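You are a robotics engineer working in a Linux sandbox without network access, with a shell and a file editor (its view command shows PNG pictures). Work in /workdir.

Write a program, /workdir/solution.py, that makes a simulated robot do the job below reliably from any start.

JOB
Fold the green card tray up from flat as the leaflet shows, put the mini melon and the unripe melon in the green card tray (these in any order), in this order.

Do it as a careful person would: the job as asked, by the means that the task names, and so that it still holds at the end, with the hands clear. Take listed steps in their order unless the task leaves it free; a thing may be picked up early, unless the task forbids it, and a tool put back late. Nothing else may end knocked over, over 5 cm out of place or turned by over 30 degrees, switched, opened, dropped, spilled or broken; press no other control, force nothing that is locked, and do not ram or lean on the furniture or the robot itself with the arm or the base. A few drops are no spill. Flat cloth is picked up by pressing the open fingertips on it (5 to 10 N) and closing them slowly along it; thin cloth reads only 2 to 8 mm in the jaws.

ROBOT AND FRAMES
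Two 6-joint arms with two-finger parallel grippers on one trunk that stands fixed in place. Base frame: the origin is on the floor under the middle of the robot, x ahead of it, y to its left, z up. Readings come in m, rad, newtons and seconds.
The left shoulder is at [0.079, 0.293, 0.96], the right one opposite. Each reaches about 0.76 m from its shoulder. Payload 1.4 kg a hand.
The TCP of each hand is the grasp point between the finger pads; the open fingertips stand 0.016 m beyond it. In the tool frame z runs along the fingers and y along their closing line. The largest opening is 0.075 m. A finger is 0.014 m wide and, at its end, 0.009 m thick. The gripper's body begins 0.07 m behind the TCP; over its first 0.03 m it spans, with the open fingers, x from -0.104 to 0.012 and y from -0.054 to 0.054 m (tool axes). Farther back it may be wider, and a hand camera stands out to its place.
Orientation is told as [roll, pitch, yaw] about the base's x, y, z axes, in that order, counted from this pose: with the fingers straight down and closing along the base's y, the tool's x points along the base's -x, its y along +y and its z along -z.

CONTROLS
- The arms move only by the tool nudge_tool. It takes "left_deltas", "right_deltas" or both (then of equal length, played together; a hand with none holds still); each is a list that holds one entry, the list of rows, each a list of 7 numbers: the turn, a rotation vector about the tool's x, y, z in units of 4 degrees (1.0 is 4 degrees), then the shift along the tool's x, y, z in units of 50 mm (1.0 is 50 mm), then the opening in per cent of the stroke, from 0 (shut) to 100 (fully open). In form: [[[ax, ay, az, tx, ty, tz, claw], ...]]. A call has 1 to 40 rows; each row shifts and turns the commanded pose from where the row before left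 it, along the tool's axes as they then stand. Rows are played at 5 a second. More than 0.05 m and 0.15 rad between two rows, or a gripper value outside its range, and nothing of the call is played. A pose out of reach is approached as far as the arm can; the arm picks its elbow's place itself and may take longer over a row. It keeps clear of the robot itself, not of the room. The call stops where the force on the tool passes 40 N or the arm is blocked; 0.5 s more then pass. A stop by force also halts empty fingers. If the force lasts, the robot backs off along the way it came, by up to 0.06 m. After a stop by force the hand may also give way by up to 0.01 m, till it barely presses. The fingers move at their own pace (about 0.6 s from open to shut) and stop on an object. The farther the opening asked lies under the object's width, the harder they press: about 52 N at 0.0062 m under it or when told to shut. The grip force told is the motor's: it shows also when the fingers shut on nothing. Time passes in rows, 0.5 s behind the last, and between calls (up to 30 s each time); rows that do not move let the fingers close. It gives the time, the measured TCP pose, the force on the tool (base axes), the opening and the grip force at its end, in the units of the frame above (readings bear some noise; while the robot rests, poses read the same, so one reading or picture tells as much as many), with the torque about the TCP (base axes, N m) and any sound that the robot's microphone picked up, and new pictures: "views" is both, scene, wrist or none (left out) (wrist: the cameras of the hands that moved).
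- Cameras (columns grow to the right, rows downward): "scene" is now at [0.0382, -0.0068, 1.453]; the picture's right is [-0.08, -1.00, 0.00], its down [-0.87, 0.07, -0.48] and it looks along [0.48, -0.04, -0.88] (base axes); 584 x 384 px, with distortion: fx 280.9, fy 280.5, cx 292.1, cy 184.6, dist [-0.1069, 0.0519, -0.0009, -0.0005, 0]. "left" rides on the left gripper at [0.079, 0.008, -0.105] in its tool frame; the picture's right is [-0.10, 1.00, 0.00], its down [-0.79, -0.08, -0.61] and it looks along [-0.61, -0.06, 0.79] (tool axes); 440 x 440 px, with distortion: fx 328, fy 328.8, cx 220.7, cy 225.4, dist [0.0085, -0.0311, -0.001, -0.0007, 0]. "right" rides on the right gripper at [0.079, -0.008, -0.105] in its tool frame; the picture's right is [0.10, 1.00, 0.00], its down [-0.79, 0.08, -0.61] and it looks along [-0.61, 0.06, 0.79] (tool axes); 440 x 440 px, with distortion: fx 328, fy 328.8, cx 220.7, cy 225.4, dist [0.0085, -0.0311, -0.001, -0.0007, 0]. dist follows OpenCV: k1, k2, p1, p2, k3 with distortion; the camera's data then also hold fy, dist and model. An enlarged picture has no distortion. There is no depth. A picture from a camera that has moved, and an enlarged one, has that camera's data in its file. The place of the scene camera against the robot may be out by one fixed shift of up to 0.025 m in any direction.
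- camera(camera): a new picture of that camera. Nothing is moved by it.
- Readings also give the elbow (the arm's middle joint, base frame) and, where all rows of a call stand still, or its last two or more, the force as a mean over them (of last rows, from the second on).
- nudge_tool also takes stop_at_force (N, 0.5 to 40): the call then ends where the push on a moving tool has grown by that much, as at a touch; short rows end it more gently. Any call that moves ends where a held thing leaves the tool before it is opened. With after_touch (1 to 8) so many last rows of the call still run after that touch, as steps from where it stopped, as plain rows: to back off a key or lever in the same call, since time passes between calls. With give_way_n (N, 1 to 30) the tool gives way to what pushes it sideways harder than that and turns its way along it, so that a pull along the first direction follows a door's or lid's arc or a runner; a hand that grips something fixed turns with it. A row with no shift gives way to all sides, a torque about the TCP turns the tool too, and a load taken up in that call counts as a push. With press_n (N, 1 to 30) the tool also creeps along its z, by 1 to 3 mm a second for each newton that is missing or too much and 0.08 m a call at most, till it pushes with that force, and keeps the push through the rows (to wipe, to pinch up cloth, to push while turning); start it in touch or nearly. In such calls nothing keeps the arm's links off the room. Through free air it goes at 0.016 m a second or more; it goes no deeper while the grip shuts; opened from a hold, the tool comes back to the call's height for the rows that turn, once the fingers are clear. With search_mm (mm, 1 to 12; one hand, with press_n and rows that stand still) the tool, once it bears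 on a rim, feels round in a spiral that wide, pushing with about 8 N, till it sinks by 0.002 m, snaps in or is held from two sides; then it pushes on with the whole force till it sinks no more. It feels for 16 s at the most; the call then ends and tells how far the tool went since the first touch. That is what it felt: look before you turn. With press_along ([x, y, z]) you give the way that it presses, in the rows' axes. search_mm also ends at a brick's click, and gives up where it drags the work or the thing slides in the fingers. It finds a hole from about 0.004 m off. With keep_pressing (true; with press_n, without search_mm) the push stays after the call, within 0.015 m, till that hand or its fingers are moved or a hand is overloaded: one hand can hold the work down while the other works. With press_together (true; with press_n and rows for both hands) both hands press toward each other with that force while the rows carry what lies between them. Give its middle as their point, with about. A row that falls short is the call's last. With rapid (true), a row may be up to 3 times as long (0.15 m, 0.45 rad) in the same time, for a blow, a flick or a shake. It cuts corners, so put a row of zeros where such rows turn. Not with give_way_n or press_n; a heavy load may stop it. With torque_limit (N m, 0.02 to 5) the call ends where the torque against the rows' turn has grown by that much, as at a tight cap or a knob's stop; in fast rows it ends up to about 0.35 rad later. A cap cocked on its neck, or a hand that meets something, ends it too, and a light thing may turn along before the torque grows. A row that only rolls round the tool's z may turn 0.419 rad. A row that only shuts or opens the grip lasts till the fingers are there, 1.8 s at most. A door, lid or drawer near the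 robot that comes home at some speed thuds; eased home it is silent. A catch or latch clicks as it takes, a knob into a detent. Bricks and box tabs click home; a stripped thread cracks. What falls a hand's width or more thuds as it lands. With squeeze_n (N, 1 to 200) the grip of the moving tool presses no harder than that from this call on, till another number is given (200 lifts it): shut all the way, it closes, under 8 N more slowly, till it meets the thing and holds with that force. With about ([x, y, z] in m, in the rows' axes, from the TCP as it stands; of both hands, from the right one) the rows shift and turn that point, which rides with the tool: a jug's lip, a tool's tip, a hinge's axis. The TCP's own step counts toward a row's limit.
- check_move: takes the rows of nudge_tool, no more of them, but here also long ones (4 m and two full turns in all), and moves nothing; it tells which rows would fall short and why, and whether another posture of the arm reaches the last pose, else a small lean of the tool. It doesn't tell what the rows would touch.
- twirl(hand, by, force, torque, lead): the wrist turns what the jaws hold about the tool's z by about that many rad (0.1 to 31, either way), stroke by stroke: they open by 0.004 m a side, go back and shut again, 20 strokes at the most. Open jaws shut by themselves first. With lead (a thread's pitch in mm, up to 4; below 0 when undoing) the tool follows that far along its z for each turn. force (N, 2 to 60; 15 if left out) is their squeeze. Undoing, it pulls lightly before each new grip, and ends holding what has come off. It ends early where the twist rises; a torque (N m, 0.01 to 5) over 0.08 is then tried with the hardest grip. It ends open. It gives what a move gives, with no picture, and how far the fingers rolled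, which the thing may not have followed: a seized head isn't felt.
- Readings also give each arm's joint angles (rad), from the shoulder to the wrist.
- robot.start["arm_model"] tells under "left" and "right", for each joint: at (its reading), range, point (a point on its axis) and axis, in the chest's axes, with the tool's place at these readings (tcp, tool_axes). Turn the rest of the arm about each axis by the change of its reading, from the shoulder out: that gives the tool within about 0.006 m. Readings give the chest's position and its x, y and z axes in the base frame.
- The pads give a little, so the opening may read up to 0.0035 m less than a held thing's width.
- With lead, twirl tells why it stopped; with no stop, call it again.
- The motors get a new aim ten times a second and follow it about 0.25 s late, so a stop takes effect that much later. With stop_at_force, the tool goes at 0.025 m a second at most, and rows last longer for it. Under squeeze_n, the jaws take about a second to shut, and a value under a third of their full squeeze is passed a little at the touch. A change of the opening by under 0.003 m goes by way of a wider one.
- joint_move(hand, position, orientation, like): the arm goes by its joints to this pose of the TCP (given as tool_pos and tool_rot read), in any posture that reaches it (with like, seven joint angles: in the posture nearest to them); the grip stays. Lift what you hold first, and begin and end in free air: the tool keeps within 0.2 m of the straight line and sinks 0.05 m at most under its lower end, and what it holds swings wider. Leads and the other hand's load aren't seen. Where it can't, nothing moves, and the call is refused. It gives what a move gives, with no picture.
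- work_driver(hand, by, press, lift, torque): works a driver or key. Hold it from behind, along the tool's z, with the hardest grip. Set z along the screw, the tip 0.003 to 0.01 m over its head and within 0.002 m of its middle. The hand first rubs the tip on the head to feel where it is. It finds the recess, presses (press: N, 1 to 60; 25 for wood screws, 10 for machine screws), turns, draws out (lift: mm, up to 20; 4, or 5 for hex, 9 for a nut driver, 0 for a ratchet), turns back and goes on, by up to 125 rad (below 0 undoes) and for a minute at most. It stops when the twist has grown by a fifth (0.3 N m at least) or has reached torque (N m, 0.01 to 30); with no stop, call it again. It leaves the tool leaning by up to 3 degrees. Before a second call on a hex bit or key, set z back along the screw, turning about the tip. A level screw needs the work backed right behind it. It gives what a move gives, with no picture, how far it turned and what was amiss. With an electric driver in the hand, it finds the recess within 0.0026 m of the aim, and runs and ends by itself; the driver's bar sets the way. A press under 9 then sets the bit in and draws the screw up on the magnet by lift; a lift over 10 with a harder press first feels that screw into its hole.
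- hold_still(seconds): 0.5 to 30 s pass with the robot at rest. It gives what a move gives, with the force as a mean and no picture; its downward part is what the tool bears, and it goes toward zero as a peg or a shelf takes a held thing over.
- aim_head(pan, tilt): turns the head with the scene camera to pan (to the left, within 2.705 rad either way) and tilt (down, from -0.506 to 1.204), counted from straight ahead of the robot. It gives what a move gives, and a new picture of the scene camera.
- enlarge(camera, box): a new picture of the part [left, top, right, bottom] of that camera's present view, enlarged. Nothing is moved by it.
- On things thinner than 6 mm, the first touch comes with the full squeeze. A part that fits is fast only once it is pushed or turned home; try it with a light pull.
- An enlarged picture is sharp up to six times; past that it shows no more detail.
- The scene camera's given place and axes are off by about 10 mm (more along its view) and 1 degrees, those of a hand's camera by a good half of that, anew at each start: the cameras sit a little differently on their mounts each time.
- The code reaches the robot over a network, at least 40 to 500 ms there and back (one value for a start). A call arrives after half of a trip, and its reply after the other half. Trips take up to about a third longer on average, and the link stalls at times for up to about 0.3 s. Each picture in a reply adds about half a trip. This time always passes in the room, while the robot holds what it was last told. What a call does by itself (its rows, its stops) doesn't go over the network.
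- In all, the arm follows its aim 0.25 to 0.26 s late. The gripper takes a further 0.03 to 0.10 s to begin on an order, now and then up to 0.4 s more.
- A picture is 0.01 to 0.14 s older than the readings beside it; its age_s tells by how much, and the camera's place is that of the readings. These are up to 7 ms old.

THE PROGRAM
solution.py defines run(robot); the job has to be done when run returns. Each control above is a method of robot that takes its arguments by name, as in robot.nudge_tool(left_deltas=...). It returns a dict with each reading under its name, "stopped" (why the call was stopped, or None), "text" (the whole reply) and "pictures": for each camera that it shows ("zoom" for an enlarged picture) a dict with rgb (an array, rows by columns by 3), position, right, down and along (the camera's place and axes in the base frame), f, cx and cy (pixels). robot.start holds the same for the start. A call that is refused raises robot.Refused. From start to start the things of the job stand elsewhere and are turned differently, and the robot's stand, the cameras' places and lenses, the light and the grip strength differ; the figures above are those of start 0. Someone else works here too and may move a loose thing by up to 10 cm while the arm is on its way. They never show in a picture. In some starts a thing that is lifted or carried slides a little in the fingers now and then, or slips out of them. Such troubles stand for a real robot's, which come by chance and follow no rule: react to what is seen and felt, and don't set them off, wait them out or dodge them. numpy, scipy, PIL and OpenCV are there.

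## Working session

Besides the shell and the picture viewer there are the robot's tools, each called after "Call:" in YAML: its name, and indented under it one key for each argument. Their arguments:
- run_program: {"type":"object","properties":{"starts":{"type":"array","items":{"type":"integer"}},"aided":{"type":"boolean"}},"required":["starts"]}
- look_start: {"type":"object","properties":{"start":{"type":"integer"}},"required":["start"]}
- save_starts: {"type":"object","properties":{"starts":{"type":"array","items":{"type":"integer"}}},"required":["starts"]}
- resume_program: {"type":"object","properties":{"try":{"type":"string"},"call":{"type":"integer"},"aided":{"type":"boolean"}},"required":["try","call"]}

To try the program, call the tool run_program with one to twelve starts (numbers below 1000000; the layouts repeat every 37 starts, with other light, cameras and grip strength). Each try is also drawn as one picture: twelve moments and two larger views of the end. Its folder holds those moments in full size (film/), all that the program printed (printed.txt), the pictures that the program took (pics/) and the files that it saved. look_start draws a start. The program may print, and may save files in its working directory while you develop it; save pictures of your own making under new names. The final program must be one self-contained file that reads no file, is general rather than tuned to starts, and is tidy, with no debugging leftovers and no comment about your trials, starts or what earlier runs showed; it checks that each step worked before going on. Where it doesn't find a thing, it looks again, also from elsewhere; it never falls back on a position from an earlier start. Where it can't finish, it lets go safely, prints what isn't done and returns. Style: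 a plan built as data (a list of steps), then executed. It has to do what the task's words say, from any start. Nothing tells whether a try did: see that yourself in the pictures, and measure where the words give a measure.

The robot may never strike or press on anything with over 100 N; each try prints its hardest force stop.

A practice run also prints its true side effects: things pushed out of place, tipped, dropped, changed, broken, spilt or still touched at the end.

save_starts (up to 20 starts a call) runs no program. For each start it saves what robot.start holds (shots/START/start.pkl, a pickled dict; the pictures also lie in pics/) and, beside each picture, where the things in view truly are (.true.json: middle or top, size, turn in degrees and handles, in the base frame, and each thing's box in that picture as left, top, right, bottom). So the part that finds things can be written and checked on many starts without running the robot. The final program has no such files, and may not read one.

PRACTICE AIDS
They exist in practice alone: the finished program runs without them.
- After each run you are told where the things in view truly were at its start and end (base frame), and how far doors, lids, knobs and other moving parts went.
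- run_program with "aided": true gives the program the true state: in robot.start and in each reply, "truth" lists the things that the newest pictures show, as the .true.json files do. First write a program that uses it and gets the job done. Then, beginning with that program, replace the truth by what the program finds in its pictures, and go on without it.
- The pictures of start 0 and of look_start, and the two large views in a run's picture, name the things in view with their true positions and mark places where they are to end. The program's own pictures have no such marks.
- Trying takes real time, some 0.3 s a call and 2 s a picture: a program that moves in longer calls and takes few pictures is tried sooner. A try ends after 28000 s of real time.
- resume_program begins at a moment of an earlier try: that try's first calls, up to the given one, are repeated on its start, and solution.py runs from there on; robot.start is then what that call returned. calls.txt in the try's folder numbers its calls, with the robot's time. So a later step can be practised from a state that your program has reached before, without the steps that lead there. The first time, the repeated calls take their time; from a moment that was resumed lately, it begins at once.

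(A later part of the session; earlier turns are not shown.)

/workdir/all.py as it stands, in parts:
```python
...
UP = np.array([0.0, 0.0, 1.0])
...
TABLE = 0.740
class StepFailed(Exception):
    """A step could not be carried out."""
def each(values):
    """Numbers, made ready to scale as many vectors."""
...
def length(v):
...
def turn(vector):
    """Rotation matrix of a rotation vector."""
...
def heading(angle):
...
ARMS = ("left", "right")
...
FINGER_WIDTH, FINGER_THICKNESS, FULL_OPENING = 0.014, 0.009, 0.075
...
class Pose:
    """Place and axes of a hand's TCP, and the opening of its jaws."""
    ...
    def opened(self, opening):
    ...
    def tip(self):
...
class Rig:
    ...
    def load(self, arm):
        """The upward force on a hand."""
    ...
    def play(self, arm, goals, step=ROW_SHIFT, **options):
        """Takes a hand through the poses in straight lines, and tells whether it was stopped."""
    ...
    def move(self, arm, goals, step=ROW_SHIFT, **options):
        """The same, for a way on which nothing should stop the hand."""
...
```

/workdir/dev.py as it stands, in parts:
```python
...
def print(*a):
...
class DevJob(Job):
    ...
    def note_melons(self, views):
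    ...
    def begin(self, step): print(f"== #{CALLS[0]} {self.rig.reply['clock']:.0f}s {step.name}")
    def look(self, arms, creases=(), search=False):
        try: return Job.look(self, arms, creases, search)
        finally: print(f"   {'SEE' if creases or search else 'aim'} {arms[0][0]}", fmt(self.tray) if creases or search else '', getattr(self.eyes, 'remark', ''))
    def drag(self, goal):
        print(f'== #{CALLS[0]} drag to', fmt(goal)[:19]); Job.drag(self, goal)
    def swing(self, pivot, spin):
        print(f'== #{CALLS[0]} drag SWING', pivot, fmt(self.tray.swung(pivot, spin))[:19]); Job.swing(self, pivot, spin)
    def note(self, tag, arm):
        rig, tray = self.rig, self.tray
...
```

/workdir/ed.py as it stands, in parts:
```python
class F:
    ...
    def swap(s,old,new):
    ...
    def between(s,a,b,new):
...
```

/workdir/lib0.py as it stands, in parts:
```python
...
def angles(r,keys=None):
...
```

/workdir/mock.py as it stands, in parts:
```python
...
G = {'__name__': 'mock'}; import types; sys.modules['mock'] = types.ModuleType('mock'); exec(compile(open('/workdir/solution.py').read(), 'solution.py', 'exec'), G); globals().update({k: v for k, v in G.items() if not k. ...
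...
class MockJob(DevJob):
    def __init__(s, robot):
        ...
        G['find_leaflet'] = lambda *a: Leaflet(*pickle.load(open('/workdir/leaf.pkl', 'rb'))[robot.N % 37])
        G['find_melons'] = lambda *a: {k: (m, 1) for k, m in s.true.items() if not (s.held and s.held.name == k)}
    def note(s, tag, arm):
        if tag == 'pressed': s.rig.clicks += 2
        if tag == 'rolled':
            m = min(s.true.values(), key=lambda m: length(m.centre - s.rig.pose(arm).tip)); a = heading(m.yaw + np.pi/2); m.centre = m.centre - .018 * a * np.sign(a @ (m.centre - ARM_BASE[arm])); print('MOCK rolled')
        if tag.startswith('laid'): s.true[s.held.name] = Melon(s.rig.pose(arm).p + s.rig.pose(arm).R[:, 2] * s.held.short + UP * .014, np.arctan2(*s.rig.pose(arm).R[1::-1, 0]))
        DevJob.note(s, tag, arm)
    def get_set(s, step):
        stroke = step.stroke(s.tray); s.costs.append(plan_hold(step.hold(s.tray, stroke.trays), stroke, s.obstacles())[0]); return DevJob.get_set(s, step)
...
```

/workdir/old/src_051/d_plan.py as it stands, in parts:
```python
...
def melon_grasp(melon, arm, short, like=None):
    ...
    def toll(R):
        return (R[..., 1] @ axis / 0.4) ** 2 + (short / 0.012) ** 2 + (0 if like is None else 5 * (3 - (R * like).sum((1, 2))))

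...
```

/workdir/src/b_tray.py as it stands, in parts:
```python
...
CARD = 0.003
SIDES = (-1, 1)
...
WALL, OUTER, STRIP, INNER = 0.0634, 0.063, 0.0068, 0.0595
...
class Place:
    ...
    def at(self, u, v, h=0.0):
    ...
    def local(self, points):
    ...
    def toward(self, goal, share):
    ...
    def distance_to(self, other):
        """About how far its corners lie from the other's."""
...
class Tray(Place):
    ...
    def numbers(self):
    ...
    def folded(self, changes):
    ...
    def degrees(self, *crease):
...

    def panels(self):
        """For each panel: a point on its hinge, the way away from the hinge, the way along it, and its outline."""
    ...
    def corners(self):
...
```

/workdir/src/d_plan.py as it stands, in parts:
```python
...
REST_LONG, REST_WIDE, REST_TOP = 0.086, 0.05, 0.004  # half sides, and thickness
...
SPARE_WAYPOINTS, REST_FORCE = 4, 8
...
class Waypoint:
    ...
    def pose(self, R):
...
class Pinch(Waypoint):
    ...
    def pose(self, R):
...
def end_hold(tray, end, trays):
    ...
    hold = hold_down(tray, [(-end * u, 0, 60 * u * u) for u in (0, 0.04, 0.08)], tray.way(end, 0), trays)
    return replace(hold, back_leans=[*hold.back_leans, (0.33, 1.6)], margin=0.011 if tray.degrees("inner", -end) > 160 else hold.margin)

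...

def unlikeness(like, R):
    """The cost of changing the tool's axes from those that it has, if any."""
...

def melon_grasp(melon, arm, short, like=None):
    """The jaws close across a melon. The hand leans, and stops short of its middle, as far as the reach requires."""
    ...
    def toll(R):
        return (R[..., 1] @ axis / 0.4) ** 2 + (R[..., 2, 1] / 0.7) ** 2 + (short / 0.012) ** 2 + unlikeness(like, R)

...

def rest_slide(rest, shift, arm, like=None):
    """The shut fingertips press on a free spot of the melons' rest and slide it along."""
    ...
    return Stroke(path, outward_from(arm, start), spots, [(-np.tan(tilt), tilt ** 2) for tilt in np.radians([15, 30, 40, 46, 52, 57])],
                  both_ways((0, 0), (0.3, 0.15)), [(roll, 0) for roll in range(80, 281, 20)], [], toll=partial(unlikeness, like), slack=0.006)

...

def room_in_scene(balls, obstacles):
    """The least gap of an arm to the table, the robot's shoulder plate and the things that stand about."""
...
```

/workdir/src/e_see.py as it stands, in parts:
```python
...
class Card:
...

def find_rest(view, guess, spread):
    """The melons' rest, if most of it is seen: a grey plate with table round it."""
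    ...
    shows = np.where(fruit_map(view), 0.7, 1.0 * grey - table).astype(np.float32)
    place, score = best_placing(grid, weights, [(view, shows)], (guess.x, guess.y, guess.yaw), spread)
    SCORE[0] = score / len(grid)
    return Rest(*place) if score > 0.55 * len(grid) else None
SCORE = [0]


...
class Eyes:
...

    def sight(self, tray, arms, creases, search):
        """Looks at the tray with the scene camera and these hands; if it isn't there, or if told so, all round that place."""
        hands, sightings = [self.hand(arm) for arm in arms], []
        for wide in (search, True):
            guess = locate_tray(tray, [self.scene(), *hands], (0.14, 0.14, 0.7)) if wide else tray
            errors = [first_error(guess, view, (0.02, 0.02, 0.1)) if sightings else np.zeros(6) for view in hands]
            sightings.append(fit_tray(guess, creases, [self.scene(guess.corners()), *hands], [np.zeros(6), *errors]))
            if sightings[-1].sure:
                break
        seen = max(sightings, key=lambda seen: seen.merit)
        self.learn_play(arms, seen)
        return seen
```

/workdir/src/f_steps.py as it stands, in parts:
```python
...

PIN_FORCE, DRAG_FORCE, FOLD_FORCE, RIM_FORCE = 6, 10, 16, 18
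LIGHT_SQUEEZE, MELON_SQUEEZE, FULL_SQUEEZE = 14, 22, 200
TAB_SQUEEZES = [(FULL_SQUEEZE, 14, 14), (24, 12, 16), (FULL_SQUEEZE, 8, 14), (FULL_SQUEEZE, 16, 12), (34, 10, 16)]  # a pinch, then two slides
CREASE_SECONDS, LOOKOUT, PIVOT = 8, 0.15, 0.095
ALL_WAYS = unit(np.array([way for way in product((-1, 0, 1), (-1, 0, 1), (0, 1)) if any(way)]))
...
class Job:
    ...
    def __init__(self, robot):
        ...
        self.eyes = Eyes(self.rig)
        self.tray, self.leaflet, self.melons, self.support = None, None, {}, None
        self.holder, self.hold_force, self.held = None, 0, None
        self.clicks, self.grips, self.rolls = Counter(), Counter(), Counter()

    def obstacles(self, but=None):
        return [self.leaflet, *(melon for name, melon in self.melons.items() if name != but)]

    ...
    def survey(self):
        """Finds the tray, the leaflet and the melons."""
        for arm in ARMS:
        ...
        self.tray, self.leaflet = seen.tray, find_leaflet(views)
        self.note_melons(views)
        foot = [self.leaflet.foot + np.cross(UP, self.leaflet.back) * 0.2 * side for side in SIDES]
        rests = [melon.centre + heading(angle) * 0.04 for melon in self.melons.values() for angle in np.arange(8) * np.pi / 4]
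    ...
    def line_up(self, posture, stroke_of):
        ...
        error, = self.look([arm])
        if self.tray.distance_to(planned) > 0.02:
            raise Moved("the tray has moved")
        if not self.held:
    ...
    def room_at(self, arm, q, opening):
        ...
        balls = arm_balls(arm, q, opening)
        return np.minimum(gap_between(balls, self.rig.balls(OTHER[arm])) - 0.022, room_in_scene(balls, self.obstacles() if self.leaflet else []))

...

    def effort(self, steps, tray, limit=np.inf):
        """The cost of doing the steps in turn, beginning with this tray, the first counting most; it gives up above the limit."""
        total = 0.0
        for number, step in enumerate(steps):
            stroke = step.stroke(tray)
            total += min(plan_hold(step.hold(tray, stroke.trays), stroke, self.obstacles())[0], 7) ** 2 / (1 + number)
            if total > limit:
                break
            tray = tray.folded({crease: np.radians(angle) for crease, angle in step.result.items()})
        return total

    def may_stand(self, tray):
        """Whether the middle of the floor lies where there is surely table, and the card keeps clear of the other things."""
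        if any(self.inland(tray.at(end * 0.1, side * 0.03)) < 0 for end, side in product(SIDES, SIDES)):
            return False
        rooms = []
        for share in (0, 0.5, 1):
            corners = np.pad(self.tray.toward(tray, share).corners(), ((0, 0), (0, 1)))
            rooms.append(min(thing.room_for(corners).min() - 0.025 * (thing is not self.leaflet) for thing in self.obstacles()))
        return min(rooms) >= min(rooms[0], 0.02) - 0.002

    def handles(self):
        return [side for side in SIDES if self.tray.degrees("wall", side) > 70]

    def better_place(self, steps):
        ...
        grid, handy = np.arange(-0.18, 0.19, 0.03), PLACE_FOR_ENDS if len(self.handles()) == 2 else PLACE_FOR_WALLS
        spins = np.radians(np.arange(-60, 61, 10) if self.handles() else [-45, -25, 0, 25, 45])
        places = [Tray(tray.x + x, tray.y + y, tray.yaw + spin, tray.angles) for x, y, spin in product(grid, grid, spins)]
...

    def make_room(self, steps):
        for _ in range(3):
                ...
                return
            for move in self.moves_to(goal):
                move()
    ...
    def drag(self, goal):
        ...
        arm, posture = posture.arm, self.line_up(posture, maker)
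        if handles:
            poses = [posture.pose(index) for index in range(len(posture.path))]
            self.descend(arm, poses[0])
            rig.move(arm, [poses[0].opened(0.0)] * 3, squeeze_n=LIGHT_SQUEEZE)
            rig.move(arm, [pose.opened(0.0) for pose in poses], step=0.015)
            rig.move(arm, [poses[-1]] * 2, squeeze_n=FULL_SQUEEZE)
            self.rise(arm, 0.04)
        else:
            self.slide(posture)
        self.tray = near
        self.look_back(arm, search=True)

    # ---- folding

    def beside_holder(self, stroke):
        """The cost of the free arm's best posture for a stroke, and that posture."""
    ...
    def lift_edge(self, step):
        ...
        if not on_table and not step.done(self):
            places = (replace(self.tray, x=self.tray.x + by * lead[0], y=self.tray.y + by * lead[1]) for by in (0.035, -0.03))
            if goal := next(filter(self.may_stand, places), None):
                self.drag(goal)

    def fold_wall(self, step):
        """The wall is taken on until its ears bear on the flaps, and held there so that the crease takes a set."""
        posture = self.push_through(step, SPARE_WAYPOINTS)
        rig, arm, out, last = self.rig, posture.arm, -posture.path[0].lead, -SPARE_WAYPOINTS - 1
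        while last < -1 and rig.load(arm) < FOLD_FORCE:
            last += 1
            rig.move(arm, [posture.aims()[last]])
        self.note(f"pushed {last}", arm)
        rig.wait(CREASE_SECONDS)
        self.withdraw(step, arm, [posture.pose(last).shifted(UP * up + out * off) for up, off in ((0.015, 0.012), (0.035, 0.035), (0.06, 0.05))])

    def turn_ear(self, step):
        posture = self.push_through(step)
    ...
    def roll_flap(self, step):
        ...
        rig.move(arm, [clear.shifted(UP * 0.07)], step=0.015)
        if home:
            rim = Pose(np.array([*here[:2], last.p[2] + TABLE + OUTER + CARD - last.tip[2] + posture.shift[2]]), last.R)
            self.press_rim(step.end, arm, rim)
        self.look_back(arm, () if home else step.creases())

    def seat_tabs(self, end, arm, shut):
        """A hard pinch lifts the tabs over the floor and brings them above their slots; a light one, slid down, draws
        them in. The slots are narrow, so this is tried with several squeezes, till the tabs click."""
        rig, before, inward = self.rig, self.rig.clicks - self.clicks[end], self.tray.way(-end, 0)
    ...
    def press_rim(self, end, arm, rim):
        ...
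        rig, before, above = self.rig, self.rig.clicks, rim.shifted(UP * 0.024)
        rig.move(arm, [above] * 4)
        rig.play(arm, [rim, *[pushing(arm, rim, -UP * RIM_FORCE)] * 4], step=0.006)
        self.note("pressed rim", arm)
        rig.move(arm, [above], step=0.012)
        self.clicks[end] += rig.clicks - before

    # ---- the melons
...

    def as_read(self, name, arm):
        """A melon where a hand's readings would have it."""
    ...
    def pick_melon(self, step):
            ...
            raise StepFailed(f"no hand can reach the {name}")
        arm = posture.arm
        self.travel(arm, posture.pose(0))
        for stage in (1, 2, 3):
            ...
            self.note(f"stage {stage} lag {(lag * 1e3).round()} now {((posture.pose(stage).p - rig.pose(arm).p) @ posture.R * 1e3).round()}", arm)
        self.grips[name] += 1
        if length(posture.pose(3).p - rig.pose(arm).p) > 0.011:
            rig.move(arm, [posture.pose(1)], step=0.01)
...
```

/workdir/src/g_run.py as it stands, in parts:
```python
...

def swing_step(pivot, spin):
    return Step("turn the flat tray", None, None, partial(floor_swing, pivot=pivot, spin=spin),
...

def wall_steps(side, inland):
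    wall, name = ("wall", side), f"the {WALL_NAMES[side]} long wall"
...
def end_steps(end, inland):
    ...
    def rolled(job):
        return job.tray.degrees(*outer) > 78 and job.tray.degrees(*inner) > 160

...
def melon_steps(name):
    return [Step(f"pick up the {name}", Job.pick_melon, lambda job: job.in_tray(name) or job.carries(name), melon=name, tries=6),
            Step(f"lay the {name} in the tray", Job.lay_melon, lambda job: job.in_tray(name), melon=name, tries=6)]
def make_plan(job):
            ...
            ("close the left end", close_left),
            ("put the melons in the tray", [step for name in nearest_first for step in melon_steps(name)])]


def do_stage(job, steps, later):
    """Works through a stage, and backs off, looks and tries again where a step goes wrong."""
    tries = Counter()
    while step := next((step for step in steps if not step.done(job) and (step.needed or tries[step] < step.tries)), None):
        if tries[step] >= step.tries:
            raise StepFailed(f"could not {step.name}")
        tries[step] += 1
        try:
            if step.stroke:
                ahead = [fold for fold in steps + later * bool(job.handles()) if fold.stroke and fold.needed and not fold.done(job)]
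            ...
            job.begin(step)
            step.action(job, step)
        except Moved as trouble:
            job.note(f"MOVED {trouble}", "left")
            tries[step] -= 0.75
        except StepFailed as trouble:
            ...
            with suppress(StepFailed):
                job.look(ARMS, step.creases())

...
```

```bash
cd /workdir && python3 - <<'E'
from ed import F
with F('src/e_see.py') as f:
    f.swap("    SCORE[0] = score / len(grid)\n",""); f.swap("SCORE = [0]\n","")
    f.between("    def sight(self, tray, arms, creases, search):", None, '''    def sight(self, tray, arms, creases, search):
        """Looks at the tray with the scene camera and these hands; if it isn't there, or if told so, all round that place.
        A second look doubts every crease that may have changed."""
        hands, sightings = [self.hand(arm) for arm in arms], []
        for wide in (search, True):
            guess = locate_tray(tray, [self.scene(), *hands], (0.14, 0.14, 0.7)) if wide else tray
            errors = [first_error(guess, view, (0.02, 0.02, 0.1)) if sightings else np.zeros(6) for view in hands]
            doubted = list(dict.fromkeys([*creases, *(tray.loose_creases() if sightings else ())]))
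            sightings.append(fit_tray(guess, doubted, [self.scene(guess.corners()), *hands], [np.zeros(6), *errors]))
            if sightings[-1].sure:
                break
        seen = max(sightings, key=lambda seen: seen.merit)
        self.learn_play(arms, seen)
        return seen
''')
with F('src/b_tray.py') as f:
    f.swap('''    def panels(self):''','''    def closed(self, end):
        return self.degrees("outer", end) > 78 and self.degrees("inner", end) > 160

    def loose_creases(self):
        """The creases that have been bent and that no closed end locks."""
        open_ends = [end for end in SIDES if not self.closed(end)]
        creases = [("wall", side) for side in SIDES if len(open_ends) == 2] + [("ear", end, side) for end in open_ends for side in SIDES]
        flaps = [(name, end) for end in open_ends for name in ("outer", "inner") if self.degrees("outer", end) > 12]
        return [crease for crease in creases if abs(self.degrees(*crease)) > 8] + flaps

    def panels(self):''')
with F('src/d_plan.py') as f:
    f.swap('tray.degrees("inner", -end) > 160', 'tray.closed(-end)')
with F('src/f_steps.py') as f:
    f.swap("PIN_FORCE, DRAG_FORCE, FOLD_FORCE, RIM_FORCE = 6, 10, 16, 18", "DRAG_FORCE, FOLD_FORCES, RIM_FORCE = 10, (16, 24), 18")
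    f.swap("CREASE_SECONDS, LOOKOUT, PIVOT = 8, 0.15, 0.095", "CREASE_SECONDS, LOOKOUT = 8, 0.15")
    f.swap("        self.tray, self.leaflet, self.melons, self.support = None, None, {}, None\n", "        self.tray, self.leaflet, self.rest, self.rest_home, self.support, self.melons = None, None, None, None, None, {}\n")
    f.swap("self.clicks, self.grips, self.rolls = Counter(), Counter(), Counter()", "self.clicks = Counter()")
    f.swap('''    def obstacles(self, but=None):
        return [self.leaflet, *(melon for name, melon in self.melons.items() if name != but)]''','''    def obstacles(self, *but):
        things = self.leaflet, self.rest, *self.melons.values()
        return [thing for thing in things if thing and not any(thing is other for other in but)]''')
    f.swap('"""Finds the tray, the leaflet and the melons."""','"""Finds the tray, the leaflet, the melons and their rest."""')
    f.swap('''        self.note_melons(views)
        foot =''','''        if self.note_melons(views):
            with suppress(StepFailed):
                self.find_rest(Rest(*np.mean([melon.centre[:2] for melon in self.melons.values()], 0), 0.0))
                self.rest_home = self.rest
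        foot =''')
    f.swap('''    def look(self, arms, creases=(), search=False):''','''    def find_rest(self, guess):
        """Looks for the melons' rest with the scene camera; if the right arm hides it, that is swung aside."""
        self.park()
        if not (rest := find_rest(self.eyes.scene(), guess)):
            self.travel("right", parked("right", 0.75))
            rest = find_rest(self.eyes.scene(), guess)
            self.park()
        if not rest:
            raise StepFailed("the melons' rest is not seen")
        self.rest = rest

    def inspect(self):
        """Looks the tray over with both hands off it."""
        self.let_go()
        self.park()
        self.look(ARMS, self.tray.loose_creases())

    def look(self, arms, creases=(), search=False):''')
    f.swap('''        if self.tray.distance_to(planned) > 0.02:
            raise Moved("the tray has moved")''','''        if self.tray.distance_to(planned) > 0.02 or np.abs(self.tray.numbers() - planned.numbers())[3:].max() > 0.25:
            raise Moved("the tray is not as it was")''')
    f.swap("room_in_scene(balls, self.obstacles() if self.leaflet else []))", "room_in_scene(balls, self.obstacles()))")
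    f.between("    def effort(self", "    def handles(self):", '''    def effort(self, steps, tray, limit=np.inf):
        """The cost of doing the steps in turn, beginning with this tray, the first counting most; it gives up above the limit."""
        total = 0.0
        for number, step in enumerate(steps):
            stroke = step.stroke(tray)
            rising = tray.folded({crease: max(tray.angles[crease], np.radians(50)) for crease in step.result if crease[0] == "wall"})
            cost = 7 if catches(rising) else min(plan_hold(step.hold(tray, stroke.trays), stroke, self.obstacles())[0], 7)
            total += cost ** 2 / (1 + number)
            if total > limit:
                break
            tray = tray.folded({crease: np.radians(angle) for crease, angle in step.result.items()})
        return total

    def may_stand(self, goal):
        """Whether the middle of the floor lies where there is surely table, and the card keeps clear of all things on its way there."""
        if any(self.inland(goal.at(end * 0.1, side * 0.03)) < 0 for end, side in product(SIDES, SIDES)) or catches(goal):
            return False
        rim = self.tray.local(MODEL.place(MODEL.frames(self.tray), slice(None, None, 5))[0])
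        places = [self.tray.toward(goal, share) for share in np.linspace(0, 1, 6)]
        rims = np.pad([place.at(0, 0) + rim @ turn(UP * place.yaw).T for place in places], ((0, 0), (0, 0), (0, 1)))
        rooms = (thing.room_for(rims).min(1) for thing in self.obstacles())
        return all(room.min() >= min(room[0], 0.022) - 0.003 for room in rooms)

''')
    f.between("        spins = np.radians(np.arange(-60", "    def make_room(self", '''        spins = np.radians(np.arange(-70, 71, 10) if self.handles() else [0])
        places = [tray.shifted((x, y), spin) for x, y, spin in product(grid, grid, spins)]
        places.sort(key=lambda place: place.distance_to(handy) + 0.5 * place.distance_to(tray))
        better = (place for place in islice(filter(self.may_stand, places), 120) if self.effort(steps[:1], place) < first - 1)
        for place in islice(better, 20):
            toll = 20 * place.distance_to(tray)
            if (effort := self.effort(steps, place, least - toll) + toll) < least:
                least, goal = effort, place
        return goal

''')
    f.between("            for move in self.moves_to(goal):", "    def drag(self, goal):", '''            self.drag(goal)

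''')
    f.between("        if handles:\n            poses =", "        self.tray = near", '''        poses = [posture.pose(index) for index in range(len(posture.path))]
        if handles:
            self.descend(arm, poses[0])
            rig.move(arm, [poses[0].opened(0.0)] * 3, squeeze_n=LIGHT_SQUEEZE)
            rig.move(arm, [pose.opened(0.0) for pose in poses], step=0.015)
            rig.move(arm, [poses[-1]] * 2, squeeze_n=FULL_SQUEEZE)
        else:
            self.descend(arm, poses[0].shifted(UP * 0.016))
            rig.move(arm, [poses[0].shifted(-UP * 0.002)], step=0.009)
            rig.play(arm, [pose.shifted(-UP * 0.002) for pose in [poses[0]] * 4 + poses], step=0.012,
                     press_n=DRAG_FORCE, press_along=numbers(-posture.R[2]))
            rig.unsure.add(arm)
        self.rise(arm, 0.04)
''')
    f.swap("places = (replace(self.tray, x=self.tray.x + by * lead[0], y=self.tray.y + by * lead[1]) for by in (0.035, -0.03))","places = (self.tray.shifted(lead * by) for by in (0.035, -0.03))")
    f.between("    def fold_wall(self, step):", "        self.note(f\"pushed {last}\"", '''    def fold_wall(self, step):
        """The wall is taken on until its ears bear on the flaps, and held there so that the crease takes a set.
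        What the hand trails by past upright is made up; a wall that has stood before is pressed harder."""
        force, last = FOLD_FORCES[int(max(self.tray.degrees(*crease) for crease in step.result) > 60)], -SPARE_WAYPOINTS - 1
        posture = self.push_through(step, SPARE_WAYPOINTS + 5)
        rig, arm, out = self.rig, posture.arm, -posture.path[0].lead
        posture = posture.shifted(-out * np.clip((rig.pose(arm).tip - posture.pose(last - 5).tip) @ out - 0.002, 0, 0.012))
        rig.move(arm, posture.aims()[last - 4:last + 1])
        while last < -1 and rig.load(arm) < force:
            last += 1
            rig.move(arm, [posture.aims()[last]])
''')
    f.between("        if home:\n            rim =", "    def seat_tabs(", '''        self.look_back(arm, () if home else step.creases())
        if self.tray.closed(step.end):
            self.press_rim(step.end, arm, Pose(np.array([*here[:2], last.p[2] + TABLE + OUTER + CARD - last.tip[2] + posture.shift[2]]), last.R))

''')
    f.swap('''        rig.move(arm, [above] * 4)
        rig.play(arm, [rim,''','''        rig.move(arm, [rig.told[arm].opened(0.0)] * 3)
        self.descend(arm, above)
        rig.play(arm, [rim,''')
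    f.swap('''        rig.move(arm, [above], step=0.012)
''','''        rig.move(arm, [above], step=0.012)
        self.rise(arm, 0.05)
''')
    f.between("    def as_read(self, name, arm):", "        arm = posture.arm\n        self.travel(arm, posture.pose(0))", '''    def too_far(self, name):
        """Whether a melon lies on the rest, out of easy reach."""
        return bool(self.rest and name in self.melons) and self.rest.bears(self.melons[name]) and self.melons[name].beyond_reach() > 0

    def look_closely(self, name, arm, within, retreat):
        """Looks at a melon with the hand's camera, and gives how far that shifts it; if it is not about where it was, the hand goes back."""
        planned = self.melons[name]
        seen = min((melon for melon, _ in find_melons(self.eyes.hand(arm)).values()), key=lambda melon: length(melon.centre - planned.centre), default=None)
        if not seen or length(seen.centre - planned.centre) > within:
            self.rig.move(arm, [retreat], step=0.015)
            raise Moved(f"the {name} is not where it was")
        self.melons[name] = seen
        return seen.centre - planned.centre

    def slide_rest(self, shift, name=None):
        """Slides the rest along the table. The fingertips are aimed by a melon that lies on it, if one is named."""
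        rig = self.rig
        _, posture = plan_alone([(arm, rest_slide(self.rest, shift, arm)) for arm in ARMS], [self.tray, *self.obstacles(self.rest)])
        if not posture:
            raise StepFailed("no hand can reach the melons' rest")
        arm, lookout = posture.arm, posture.pose(0).shifted(-posture.R[:, 2] * 0.09).opened(FULL_OPENING)
        self.travel(arm, lookout)
        found = self.look_closely(name, arm, 0.035, lookout) if name else np.zeros(3)
        posture = posture.shifted(found * [1, 1, 0] - self.eyes.hand_error(arm))
        rig.move(arm, [lookout.opened(0.0)] * 3)
        rig.move(arm, [posture.pose(0).shifted(UP * 0.012 - posture.R[:, 2] * back) for back in (0.04, 0, 0)], step=0.015)
        self.note("above rest", arm)
        rig.move(arm, posture.aims(), step=0.007)
        self.note("slid", arm)
        rig.move(arm, [Pose(rig.pose(arm).p + UP * 0.01, posture.R)], step=0.01)
        self.rise(arm, 0.07)
        self.find_rest(self.rest.shifted(shift))

    def draw_rest(self, step):
        """Draws the rest nearer, by as little as brings the melons on it within easy reach."""
        self.let_go()
        self.find_melon(step.melon)
        self.find_rest(self.rest)
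        if not self.too_far(step.melon):
            return
        borne = [melon for melon in self.melons.values() if self.rest.bears(melon)]
        outline = np.array([self.rest.at(u * REST_LONG, v * REST_WIDE) for u, v in product(np.linspace(-1, 1, 5), SIDES)])

        def allowed(shift):
            rooms = [thing.room_for(np.pad(outline + shift, ((0, 0), (0, 1)))).min() for thing in (self.tray, self.leaflet)]
            return min(rooms) > 0.03 and all(self.inland(self.rest.at(side * 0.05, 0) + shift) > 0.015 for side in SIDES)

        def want(shift):
            return max(0, *(melon.shifted(shift).beyond_reach() + 0.025 for melon in borne)) + 0.2 * length(shift)

        shifts = [heading(angle) * by for angle in np.radians(np.arange(110, 251, 10)) for by in np.arange(0.02, 0.14, 0.01)]
        if (shift := min(filter(allowed, shifts), key=want, default=None)) is None:
            raise StepFailed("there is no room for the rest")
        self.slide_rest(shift, step.melon)
        self.find_melon(step.melon)

    def rest_astray(self):
        return self.rest_home.at(0, 0) - self.rest.at(0, 0) if self.rest else np.zeros(3)

    def return_rest(self, _):
        self.find_rest(self.rest)
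        self.slide_rest(self.rest_astray())

    def plan_grasp(self, name, arms, like=None):
        """A grasp of a melon where the hand's readings would have it."""
        melon = self.melons[name]
        choices = [(arm, melon_grasp(melon.shifted(-self.eyes.hand_error(arm)), arm, short, like)) for arm in arms for short in (0, 0.005, 0.01, 0.016)]
        ground = Ground(melon.centre[2] - self.eyes.hand_error(arms[0])[2] - 0.031)
        return plan_alone(choices, [ground, self.tray, *self.obstacles(melon, self.rest)])[1]

    def pick_melon(self, step):
        """Closes in on a melon in stages, looking at it anew at each."""
        rig, name = self.rig, step.melon
        self.let_go()
        self.find_melon(name)
        if self.in_tray(name):
            return
        if not (posture := self.plan_grasp(name, ARMS)):
            raise StepFailed(f"no hand can reach the {name}")
''')
    f.swap("        self.grips[name] += 1\n","")
with F('src/e_see.py') as f:
    f.swap("def find_rest(view, guess, spread):","def find_rest(view, guess):")
    f.swap("(guess.x, guess.y, guess.yaw), spread)\n    return Rest","(guess.x, guess.y, guess.yaw), (0.12, 0.12, np.pi / 2))\n    return Rest")
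with F('src/d_plan.py') as f:
    f.swap('''def room_in_scene(balls, obstacles):''','''def catches(tray):
    """Whether raised card is so near the robot that it may catch under its shoulder plate."""
    return room_by_plate(tray.corners()).min() < 0.018


def room_in_scene(balls, obstacles):''')
    f.swap("def rest_slide(rest, shift, arm, like=None):","def rest_slide(rest, shift, arm):")
    f.swap(" toll=partial(unlikeness, like), slack=0.006)"," slack=0.006)")
    f.between("def unlikeness(", "def melon_grasp(", "")
    f.swap("+ unlikeness(like, R)","+ (0 if like is None else 5 * (3 - (R * like).sum((1, 2))))")
with F('src/g_run.py') as f:
    f.between("def swing_step(", "def wall_steps(", "")
    f.swap('''        return job.tray.degrees(*outer) > 78 and job.tray.degrees(*inner) > 160''','''        return job.tray.closed(end)''')
    f.swap('''    return [Step(f"pick up the''','''    return [Step(f"draw the {name} nearer on its rest", Job.draw_rest, lambda job: not job.too_far(name), melon=name, tries=3, needed=False),
            Step(f"pick up the''')
    f.swap('''for step in melon_steps(name)])]''','''for step in melon_steps(name)]),
            ("put the melons' rest back", [Step("slide the rest back", Job.return_rest, lambda job: length(job.rest_astray()) < 0.022)])]''')
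    f.between("def do_stage(", "        if tries[step] >= step.tries:", '''def do_stage(job, steps, later):
    """Works through a stage, and backs off, looks and tries again where a step goes wrong. At its end the tray is looked over."""
    tries = Counter()

    def next_step():
        return next((step for step in steps if not step.done(job) and (step.needed or tries[step] < step.tries)), None)

    while step := next_step():
''')
    f.swap('''            step.action(job, step)
''','''            step.action(job, step)
            if step.stroke and not next_step():
                job.inspect()
''')
    f.swap("job.look(ARMS, step.creases())","job.look(ARMS, list(dict.fromkeys([*step.creases(), *job.tray.loose_creases()])))")
with F('dev.py') as f:
    f.between("    def swing(self", "    def note(self", '''    def find_rest(self, guess):
        Job.find_rest(self, guess); r = self.rest; t = TRUE['things'].get('melon rest')
        print(f'   rest ({r.x:.3f},{r.y:.3f},{np.degrees(r.yaw) % 180:.0f})', t and f"true {t['centre'][:2]} {(t['yaw'] + 90) % 180:.0f}")
    def slide_rest(self, shift, name=None):
        print(f'   slide {(shift[:2]*1e3).round()}'); Job.slide_rest(self, shift, name)
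    def look_closely(self, name, *a):
        d = Job.look_closely(self, name, *a); T = TRUE['things']; m = self.melons[name]
        print('   close', (d*1e3).round(), name in T and f"off {((m.centre - T[name]['centre'])*1e3).round()} {(np.degrees(m.yaw) - T[name]['yaw'] + 90) % 180 - 90:.0f}")
        return d
''')
with F('mock.py') as f:
    f.between("        if tag == 'rolled':", "        if tag.startswith('laid')", "")
    f.swap("    def get_set(s, step):", '''    def slide_rest(s, shift, name=None):
        on = [k for k, m in s.true.items() if s.rest.bears(m)]; old = s.true_rest; s.true_rest = old.shifted(shift); print(f'MOCK slide {length(shift)*1e3:.0f}')
        try: DevJob.slide_rest(s, shift, name)
        except StepFailed: s.true_rest = old; raise
        for k in on: s.true[k] = s.true[k].shifted(shift)
    def get_set(s, step):''')
    f.swap("        G['find_melons'] =", "        a, b = (m.centre for m in s.true.values()); s.true_rest = Rest(*((a + b)/2)[:2], np.arctan2(*(b - a)[1::-1])); G['find_rest'] = lambda *a: s.true_rest\n        G['find_melons'] =")
E
grep -n "replace\b" src/f_steps.py | head -3; ./mk.sh dev.py && timeout 570 python3 mock.py 14 1
```

```text
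136:        return replace(posture, shift=posture.shift - error, path=stroke_of(self.tray).path)
347:            pose = replace(self.line_up(hold, lambda tray: step.hold(tray, [])), shift=hold.shift).pose(0)
14 (0.303,0.242,-56)  812s cpu 152 costs 2 2 2 4 2 2 1 2 0 0 0 0 0 0 to (0.363,0.122,-56) W ; to (0.363,0.122,-66) W ; to (0.423,0.122,-66) W ; to (0.363,0.122,-76) W ; MOCK slide 100
1 (0.430,0.161,-91)  716s cpu 325 costs 1 3 6 4 2 2 1 2 1 0 0 0 0 0 to (0.370,0.161,-91) W ; to (0.460,0.161,-81) W ; to (0.400,0.131,-91) W ; ! lay the mini melon in the tray: the hand cannot get into the tray ; Stopped: could not lay the mini melon in the tray. Not done: put the melons in the tray; put the melons' rest back.
```

```bash
cd /workdir && cat t22.py | head -40; (timeout 570 python3 mock.py 1 -v | grep -v "aim\|pushed\|pinched\|pressed\|SEE" | cut -c1-200)
```

```text
import os; os.environ['OMP_NUM_THREADS']=os.environ['OPENBLAS_NUM_THREADS']='1'
from vlib import *
inl=lambda p:.05
(ln,fn),(lf,ff)=(wall_steps(s,inl) for s in SIDES)
def cost(step,t):
    s=step.stroke(t); return plan_hold(step.hold(t,s.trays),s,[])[0]
def row(a):
    yaw,y=a; out=[]
    for x in(.34,.38,.42,.46,.5):
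        t=Tray(x,y,np.radians(yaw)); r=np.radians
        c=[cost(lf,t),cost(ff[0],t.folded({('wall',1):r(15)})),cost(ln,t.folded({('wall',1):r(88)})),cost(fn[0],t.folded({('wall',1):r(88),('wall',-1):r(20)}))]
        out.append(''.join('-' if v>9 else str(int(round(v))) for v in c))
    return f'{yaw} y{y:+.2f} '+' '.join(out)
if __name__=='__main__':
    from multiprocessing import Pool
    for l in Pool(2).imap(row,[(yaw,y) for yaw in(-112,-97,-85,-60,-40) for y in(0,.06,.12,.18,.24)]): print(l,flush=True)
1 (0.430,0.161,-91)  716s cpu 324 costs 1 3 6 4 2 2 1 2 1 0 0 0 0 0    melons m [ 0.648 -0.127  0.772] u [ 0.568 -0.185  0.772]
   rest (0.608,-0.156,36) None
leaflet [0.639 0.169] -2 False
== #14 28s lift the far long wall
   hold [  0. -26.] posture l at [ -0. 132.   0.] z(-0.00,0.10) x-0
   at edge 0 dz -0 True l [ -0. 141.   0.] F[0. 0. 0.] w0.0
   lifted l [ -0. 119.  42.] F[0. 0. 0.] w0.0
== #31 drag to (0.370,0.161,-91) W
== #43 90s fold the far long wall
   hold [ 85. -26.] posture l at [ 35. 130.   2.] z(0.36,-0.22) x5
== #67 drag to (0.460,0.161,-81) W
== #79 169s lift the near long wall
   hold [-45.  13.] posture r at [  50. -132.    0.] z(-0.25,-0.10) x-1
   at edge 0 dz -3 True r [  50. -142.    0.] F[0. 0. 0.] w0.0
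   lifted r [  50. -119.   42.] F[0. 0. 0.] w0.0
== #97 209s fold the near long wall
   hold [-45.  13.] posture r at [  35. -130.    2.] z(-0.36,0.22) x35
== #117 252s turn in the near ear of the left end
   hold [80.  0.] posture l at [-169.  -83.   33.] z(0.17,0.00) x-15
== #130 286s turn in the far ear of the left end
   hold [80.  0.] posture l at [-169.   83.   33.] z(0.00,0.00) x-0
== #137 309s turn in the near ear of the right end
   hold [-40.   0.] posture r at [169. -83.  33.] z(-0.32,-0.00) x-163
== #153 drag to (0.400,0.131,-91) W
== #164 375s turn in the far ear of the right end
   hold [-40.   0.] posture r at [169.  83.  33.] z(-0.32,-0.00) x-147
== #181 420s lift the flap of the right end
   hold [-0.  0.] posture r at [253.   0.   0.] z(0.10,-0.00) x-90
   at edge 0 dz -0 True r [262.   0.   0.] F[0. 0. 0.] w0.0
   lifted r [220.   0.  89.] F[0. 0. 0.] w0.0
== #198 451s raise the outer wall of the right end
   hold [-40.   0.] posture r at [252.  -0.   5.] z(-0.20,-0.00) x-119
== #216 487s roll the inner wall of the right end over
   hold [-80.   0.] posture r at [199.  -0.  90.] z(0.00,0.00) x-90
== #242 540s lift the flap of the left end
   hold [40. -0.] posture l at [-253.   -0.    0.] z(-0.10,0.00) x-90
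   at edge -0 dz -0 True l [-262.    0.    0.] F[0. 0. 0.] w0.0
   lifted l [-220.    0.   89.] F[0. 0. 0.] w0.0
== #259 569s raise the outer wall of the left end
   hold [40. -0.] posture l at [-252.    0.    5.] z(0.19,0.19) x-31
== #272 598s roll the inner wall of the left end over
   hold [80. -0.] posture l at [-199.    0.   90.] z(0.00,0.00) x-90
== #299 650s pick up the unripe melon
   melons m [ 0.648 -0.127  0.772] u [ 0.568 -0.185  0.772]
   grasp r short 0 tilt 18 slope 3 skew 6
   close [0. 0. 0.] False
   grasp r short 0 tilt 18 slope 3 skew 6
   stage 1 lag [-0.  0.  0.] now [0. 0. 0.] r [306. 164.  71.] F[0. 0. 0.] w75.0
   close [0. 0. 0.] False
   grasp r short 0 tilt 18 slope 3 skew 6
   stage 2 lag [-0.  0.  0.] now [0. 0. 0.] r [310. 171.  45.] F[0. 0. 0.] w75.0
   close [0. 0. 0.] False
   grasp r short 0 tilt 18 slope 3 skew 6
   stage 3 lag [-0.  0.  0.] now [0. 0. 0.] r [316. 178.  19.] F[0. 0. 0.] w75.0
   gripped r [316. 178.  19.] F[0. 0. 9.] w53.0
   risen r [316. 178.  69.] F[0. 0. 0.] w53.0
== #306 662s lay the unripe melon in the tray
   laid -0 r [50.  0. 18.] F[0. 0. 9.] w53.0
   melons m [ 0.648 -0.127  0.772] u [0.399 0.076 0.787]
== #316 683s pick up the mini melon
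   melons m [ 0.648 -0.127  0.772] u [0.399 0.076 0.787]
   grasp r short 5 tilt 25 slope 17 skew 2
   close [0. 0. 0.] False
   grasp r short 5 tilt 25 slope 17 skew 2
   stage 1 lag [-0.  0.  0.] now [-0. -0. -0.] r [247. 236.  75.] F[0. 0. 0.] w75.0
   close [0. 0. 0.] False
   grasp r short 5 tilt 25 slope 17 skew 2
   stage 2 lag [-0.  0.  0.] now [-0. -0. -0.] r [250. 247.  50.] F[0. 0. 0.] w75.0
   close [0. 0. 0.] False
   grasp r short 5 tilt 25 slope 17 skew 2
   stage 3 lag [-0.  0.  0.] now [-0. -0. -0.] r [253. 259.  25.] F[0. 0. 0.] w75.0
   gripped r [255. 257.  24.] F[0. 0. 0.] w53.0
   risen r [255. 257.  74.] F[0. 0. 0.] w53.0
== #323 699s lay the mini melon in the tray
Trouble in trying to lay the mini melon in the tray: the hand cannot get into the tray
== #326 702s lay the mini melon in the tray
Trouble in trying to lay the mini melon in the tray: the hand cannot get into the tray
== #328 705s lay the mini melon in the tray
Trouble in trying to lay the mini melon in the tray: the hand cannot get into the tray
== #330 707s lay the mini melon in the tray
Trouble in trying to lay the mini melon in the tray: the hand cannot get into the tray
== #332 709s lay the mini melon in the tray
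Trouble in trying to lay the mini melon in the tray: the hand cannot get into the tray
== #334 711s lay the mini melon in the tray
Trouble in trying to lay the mini melon in the tray: the hand cannot get into the tray
Stopped: could not lay the mini melon in the tray. Not done: put the melons in the tray; put the melons' rest back.
```

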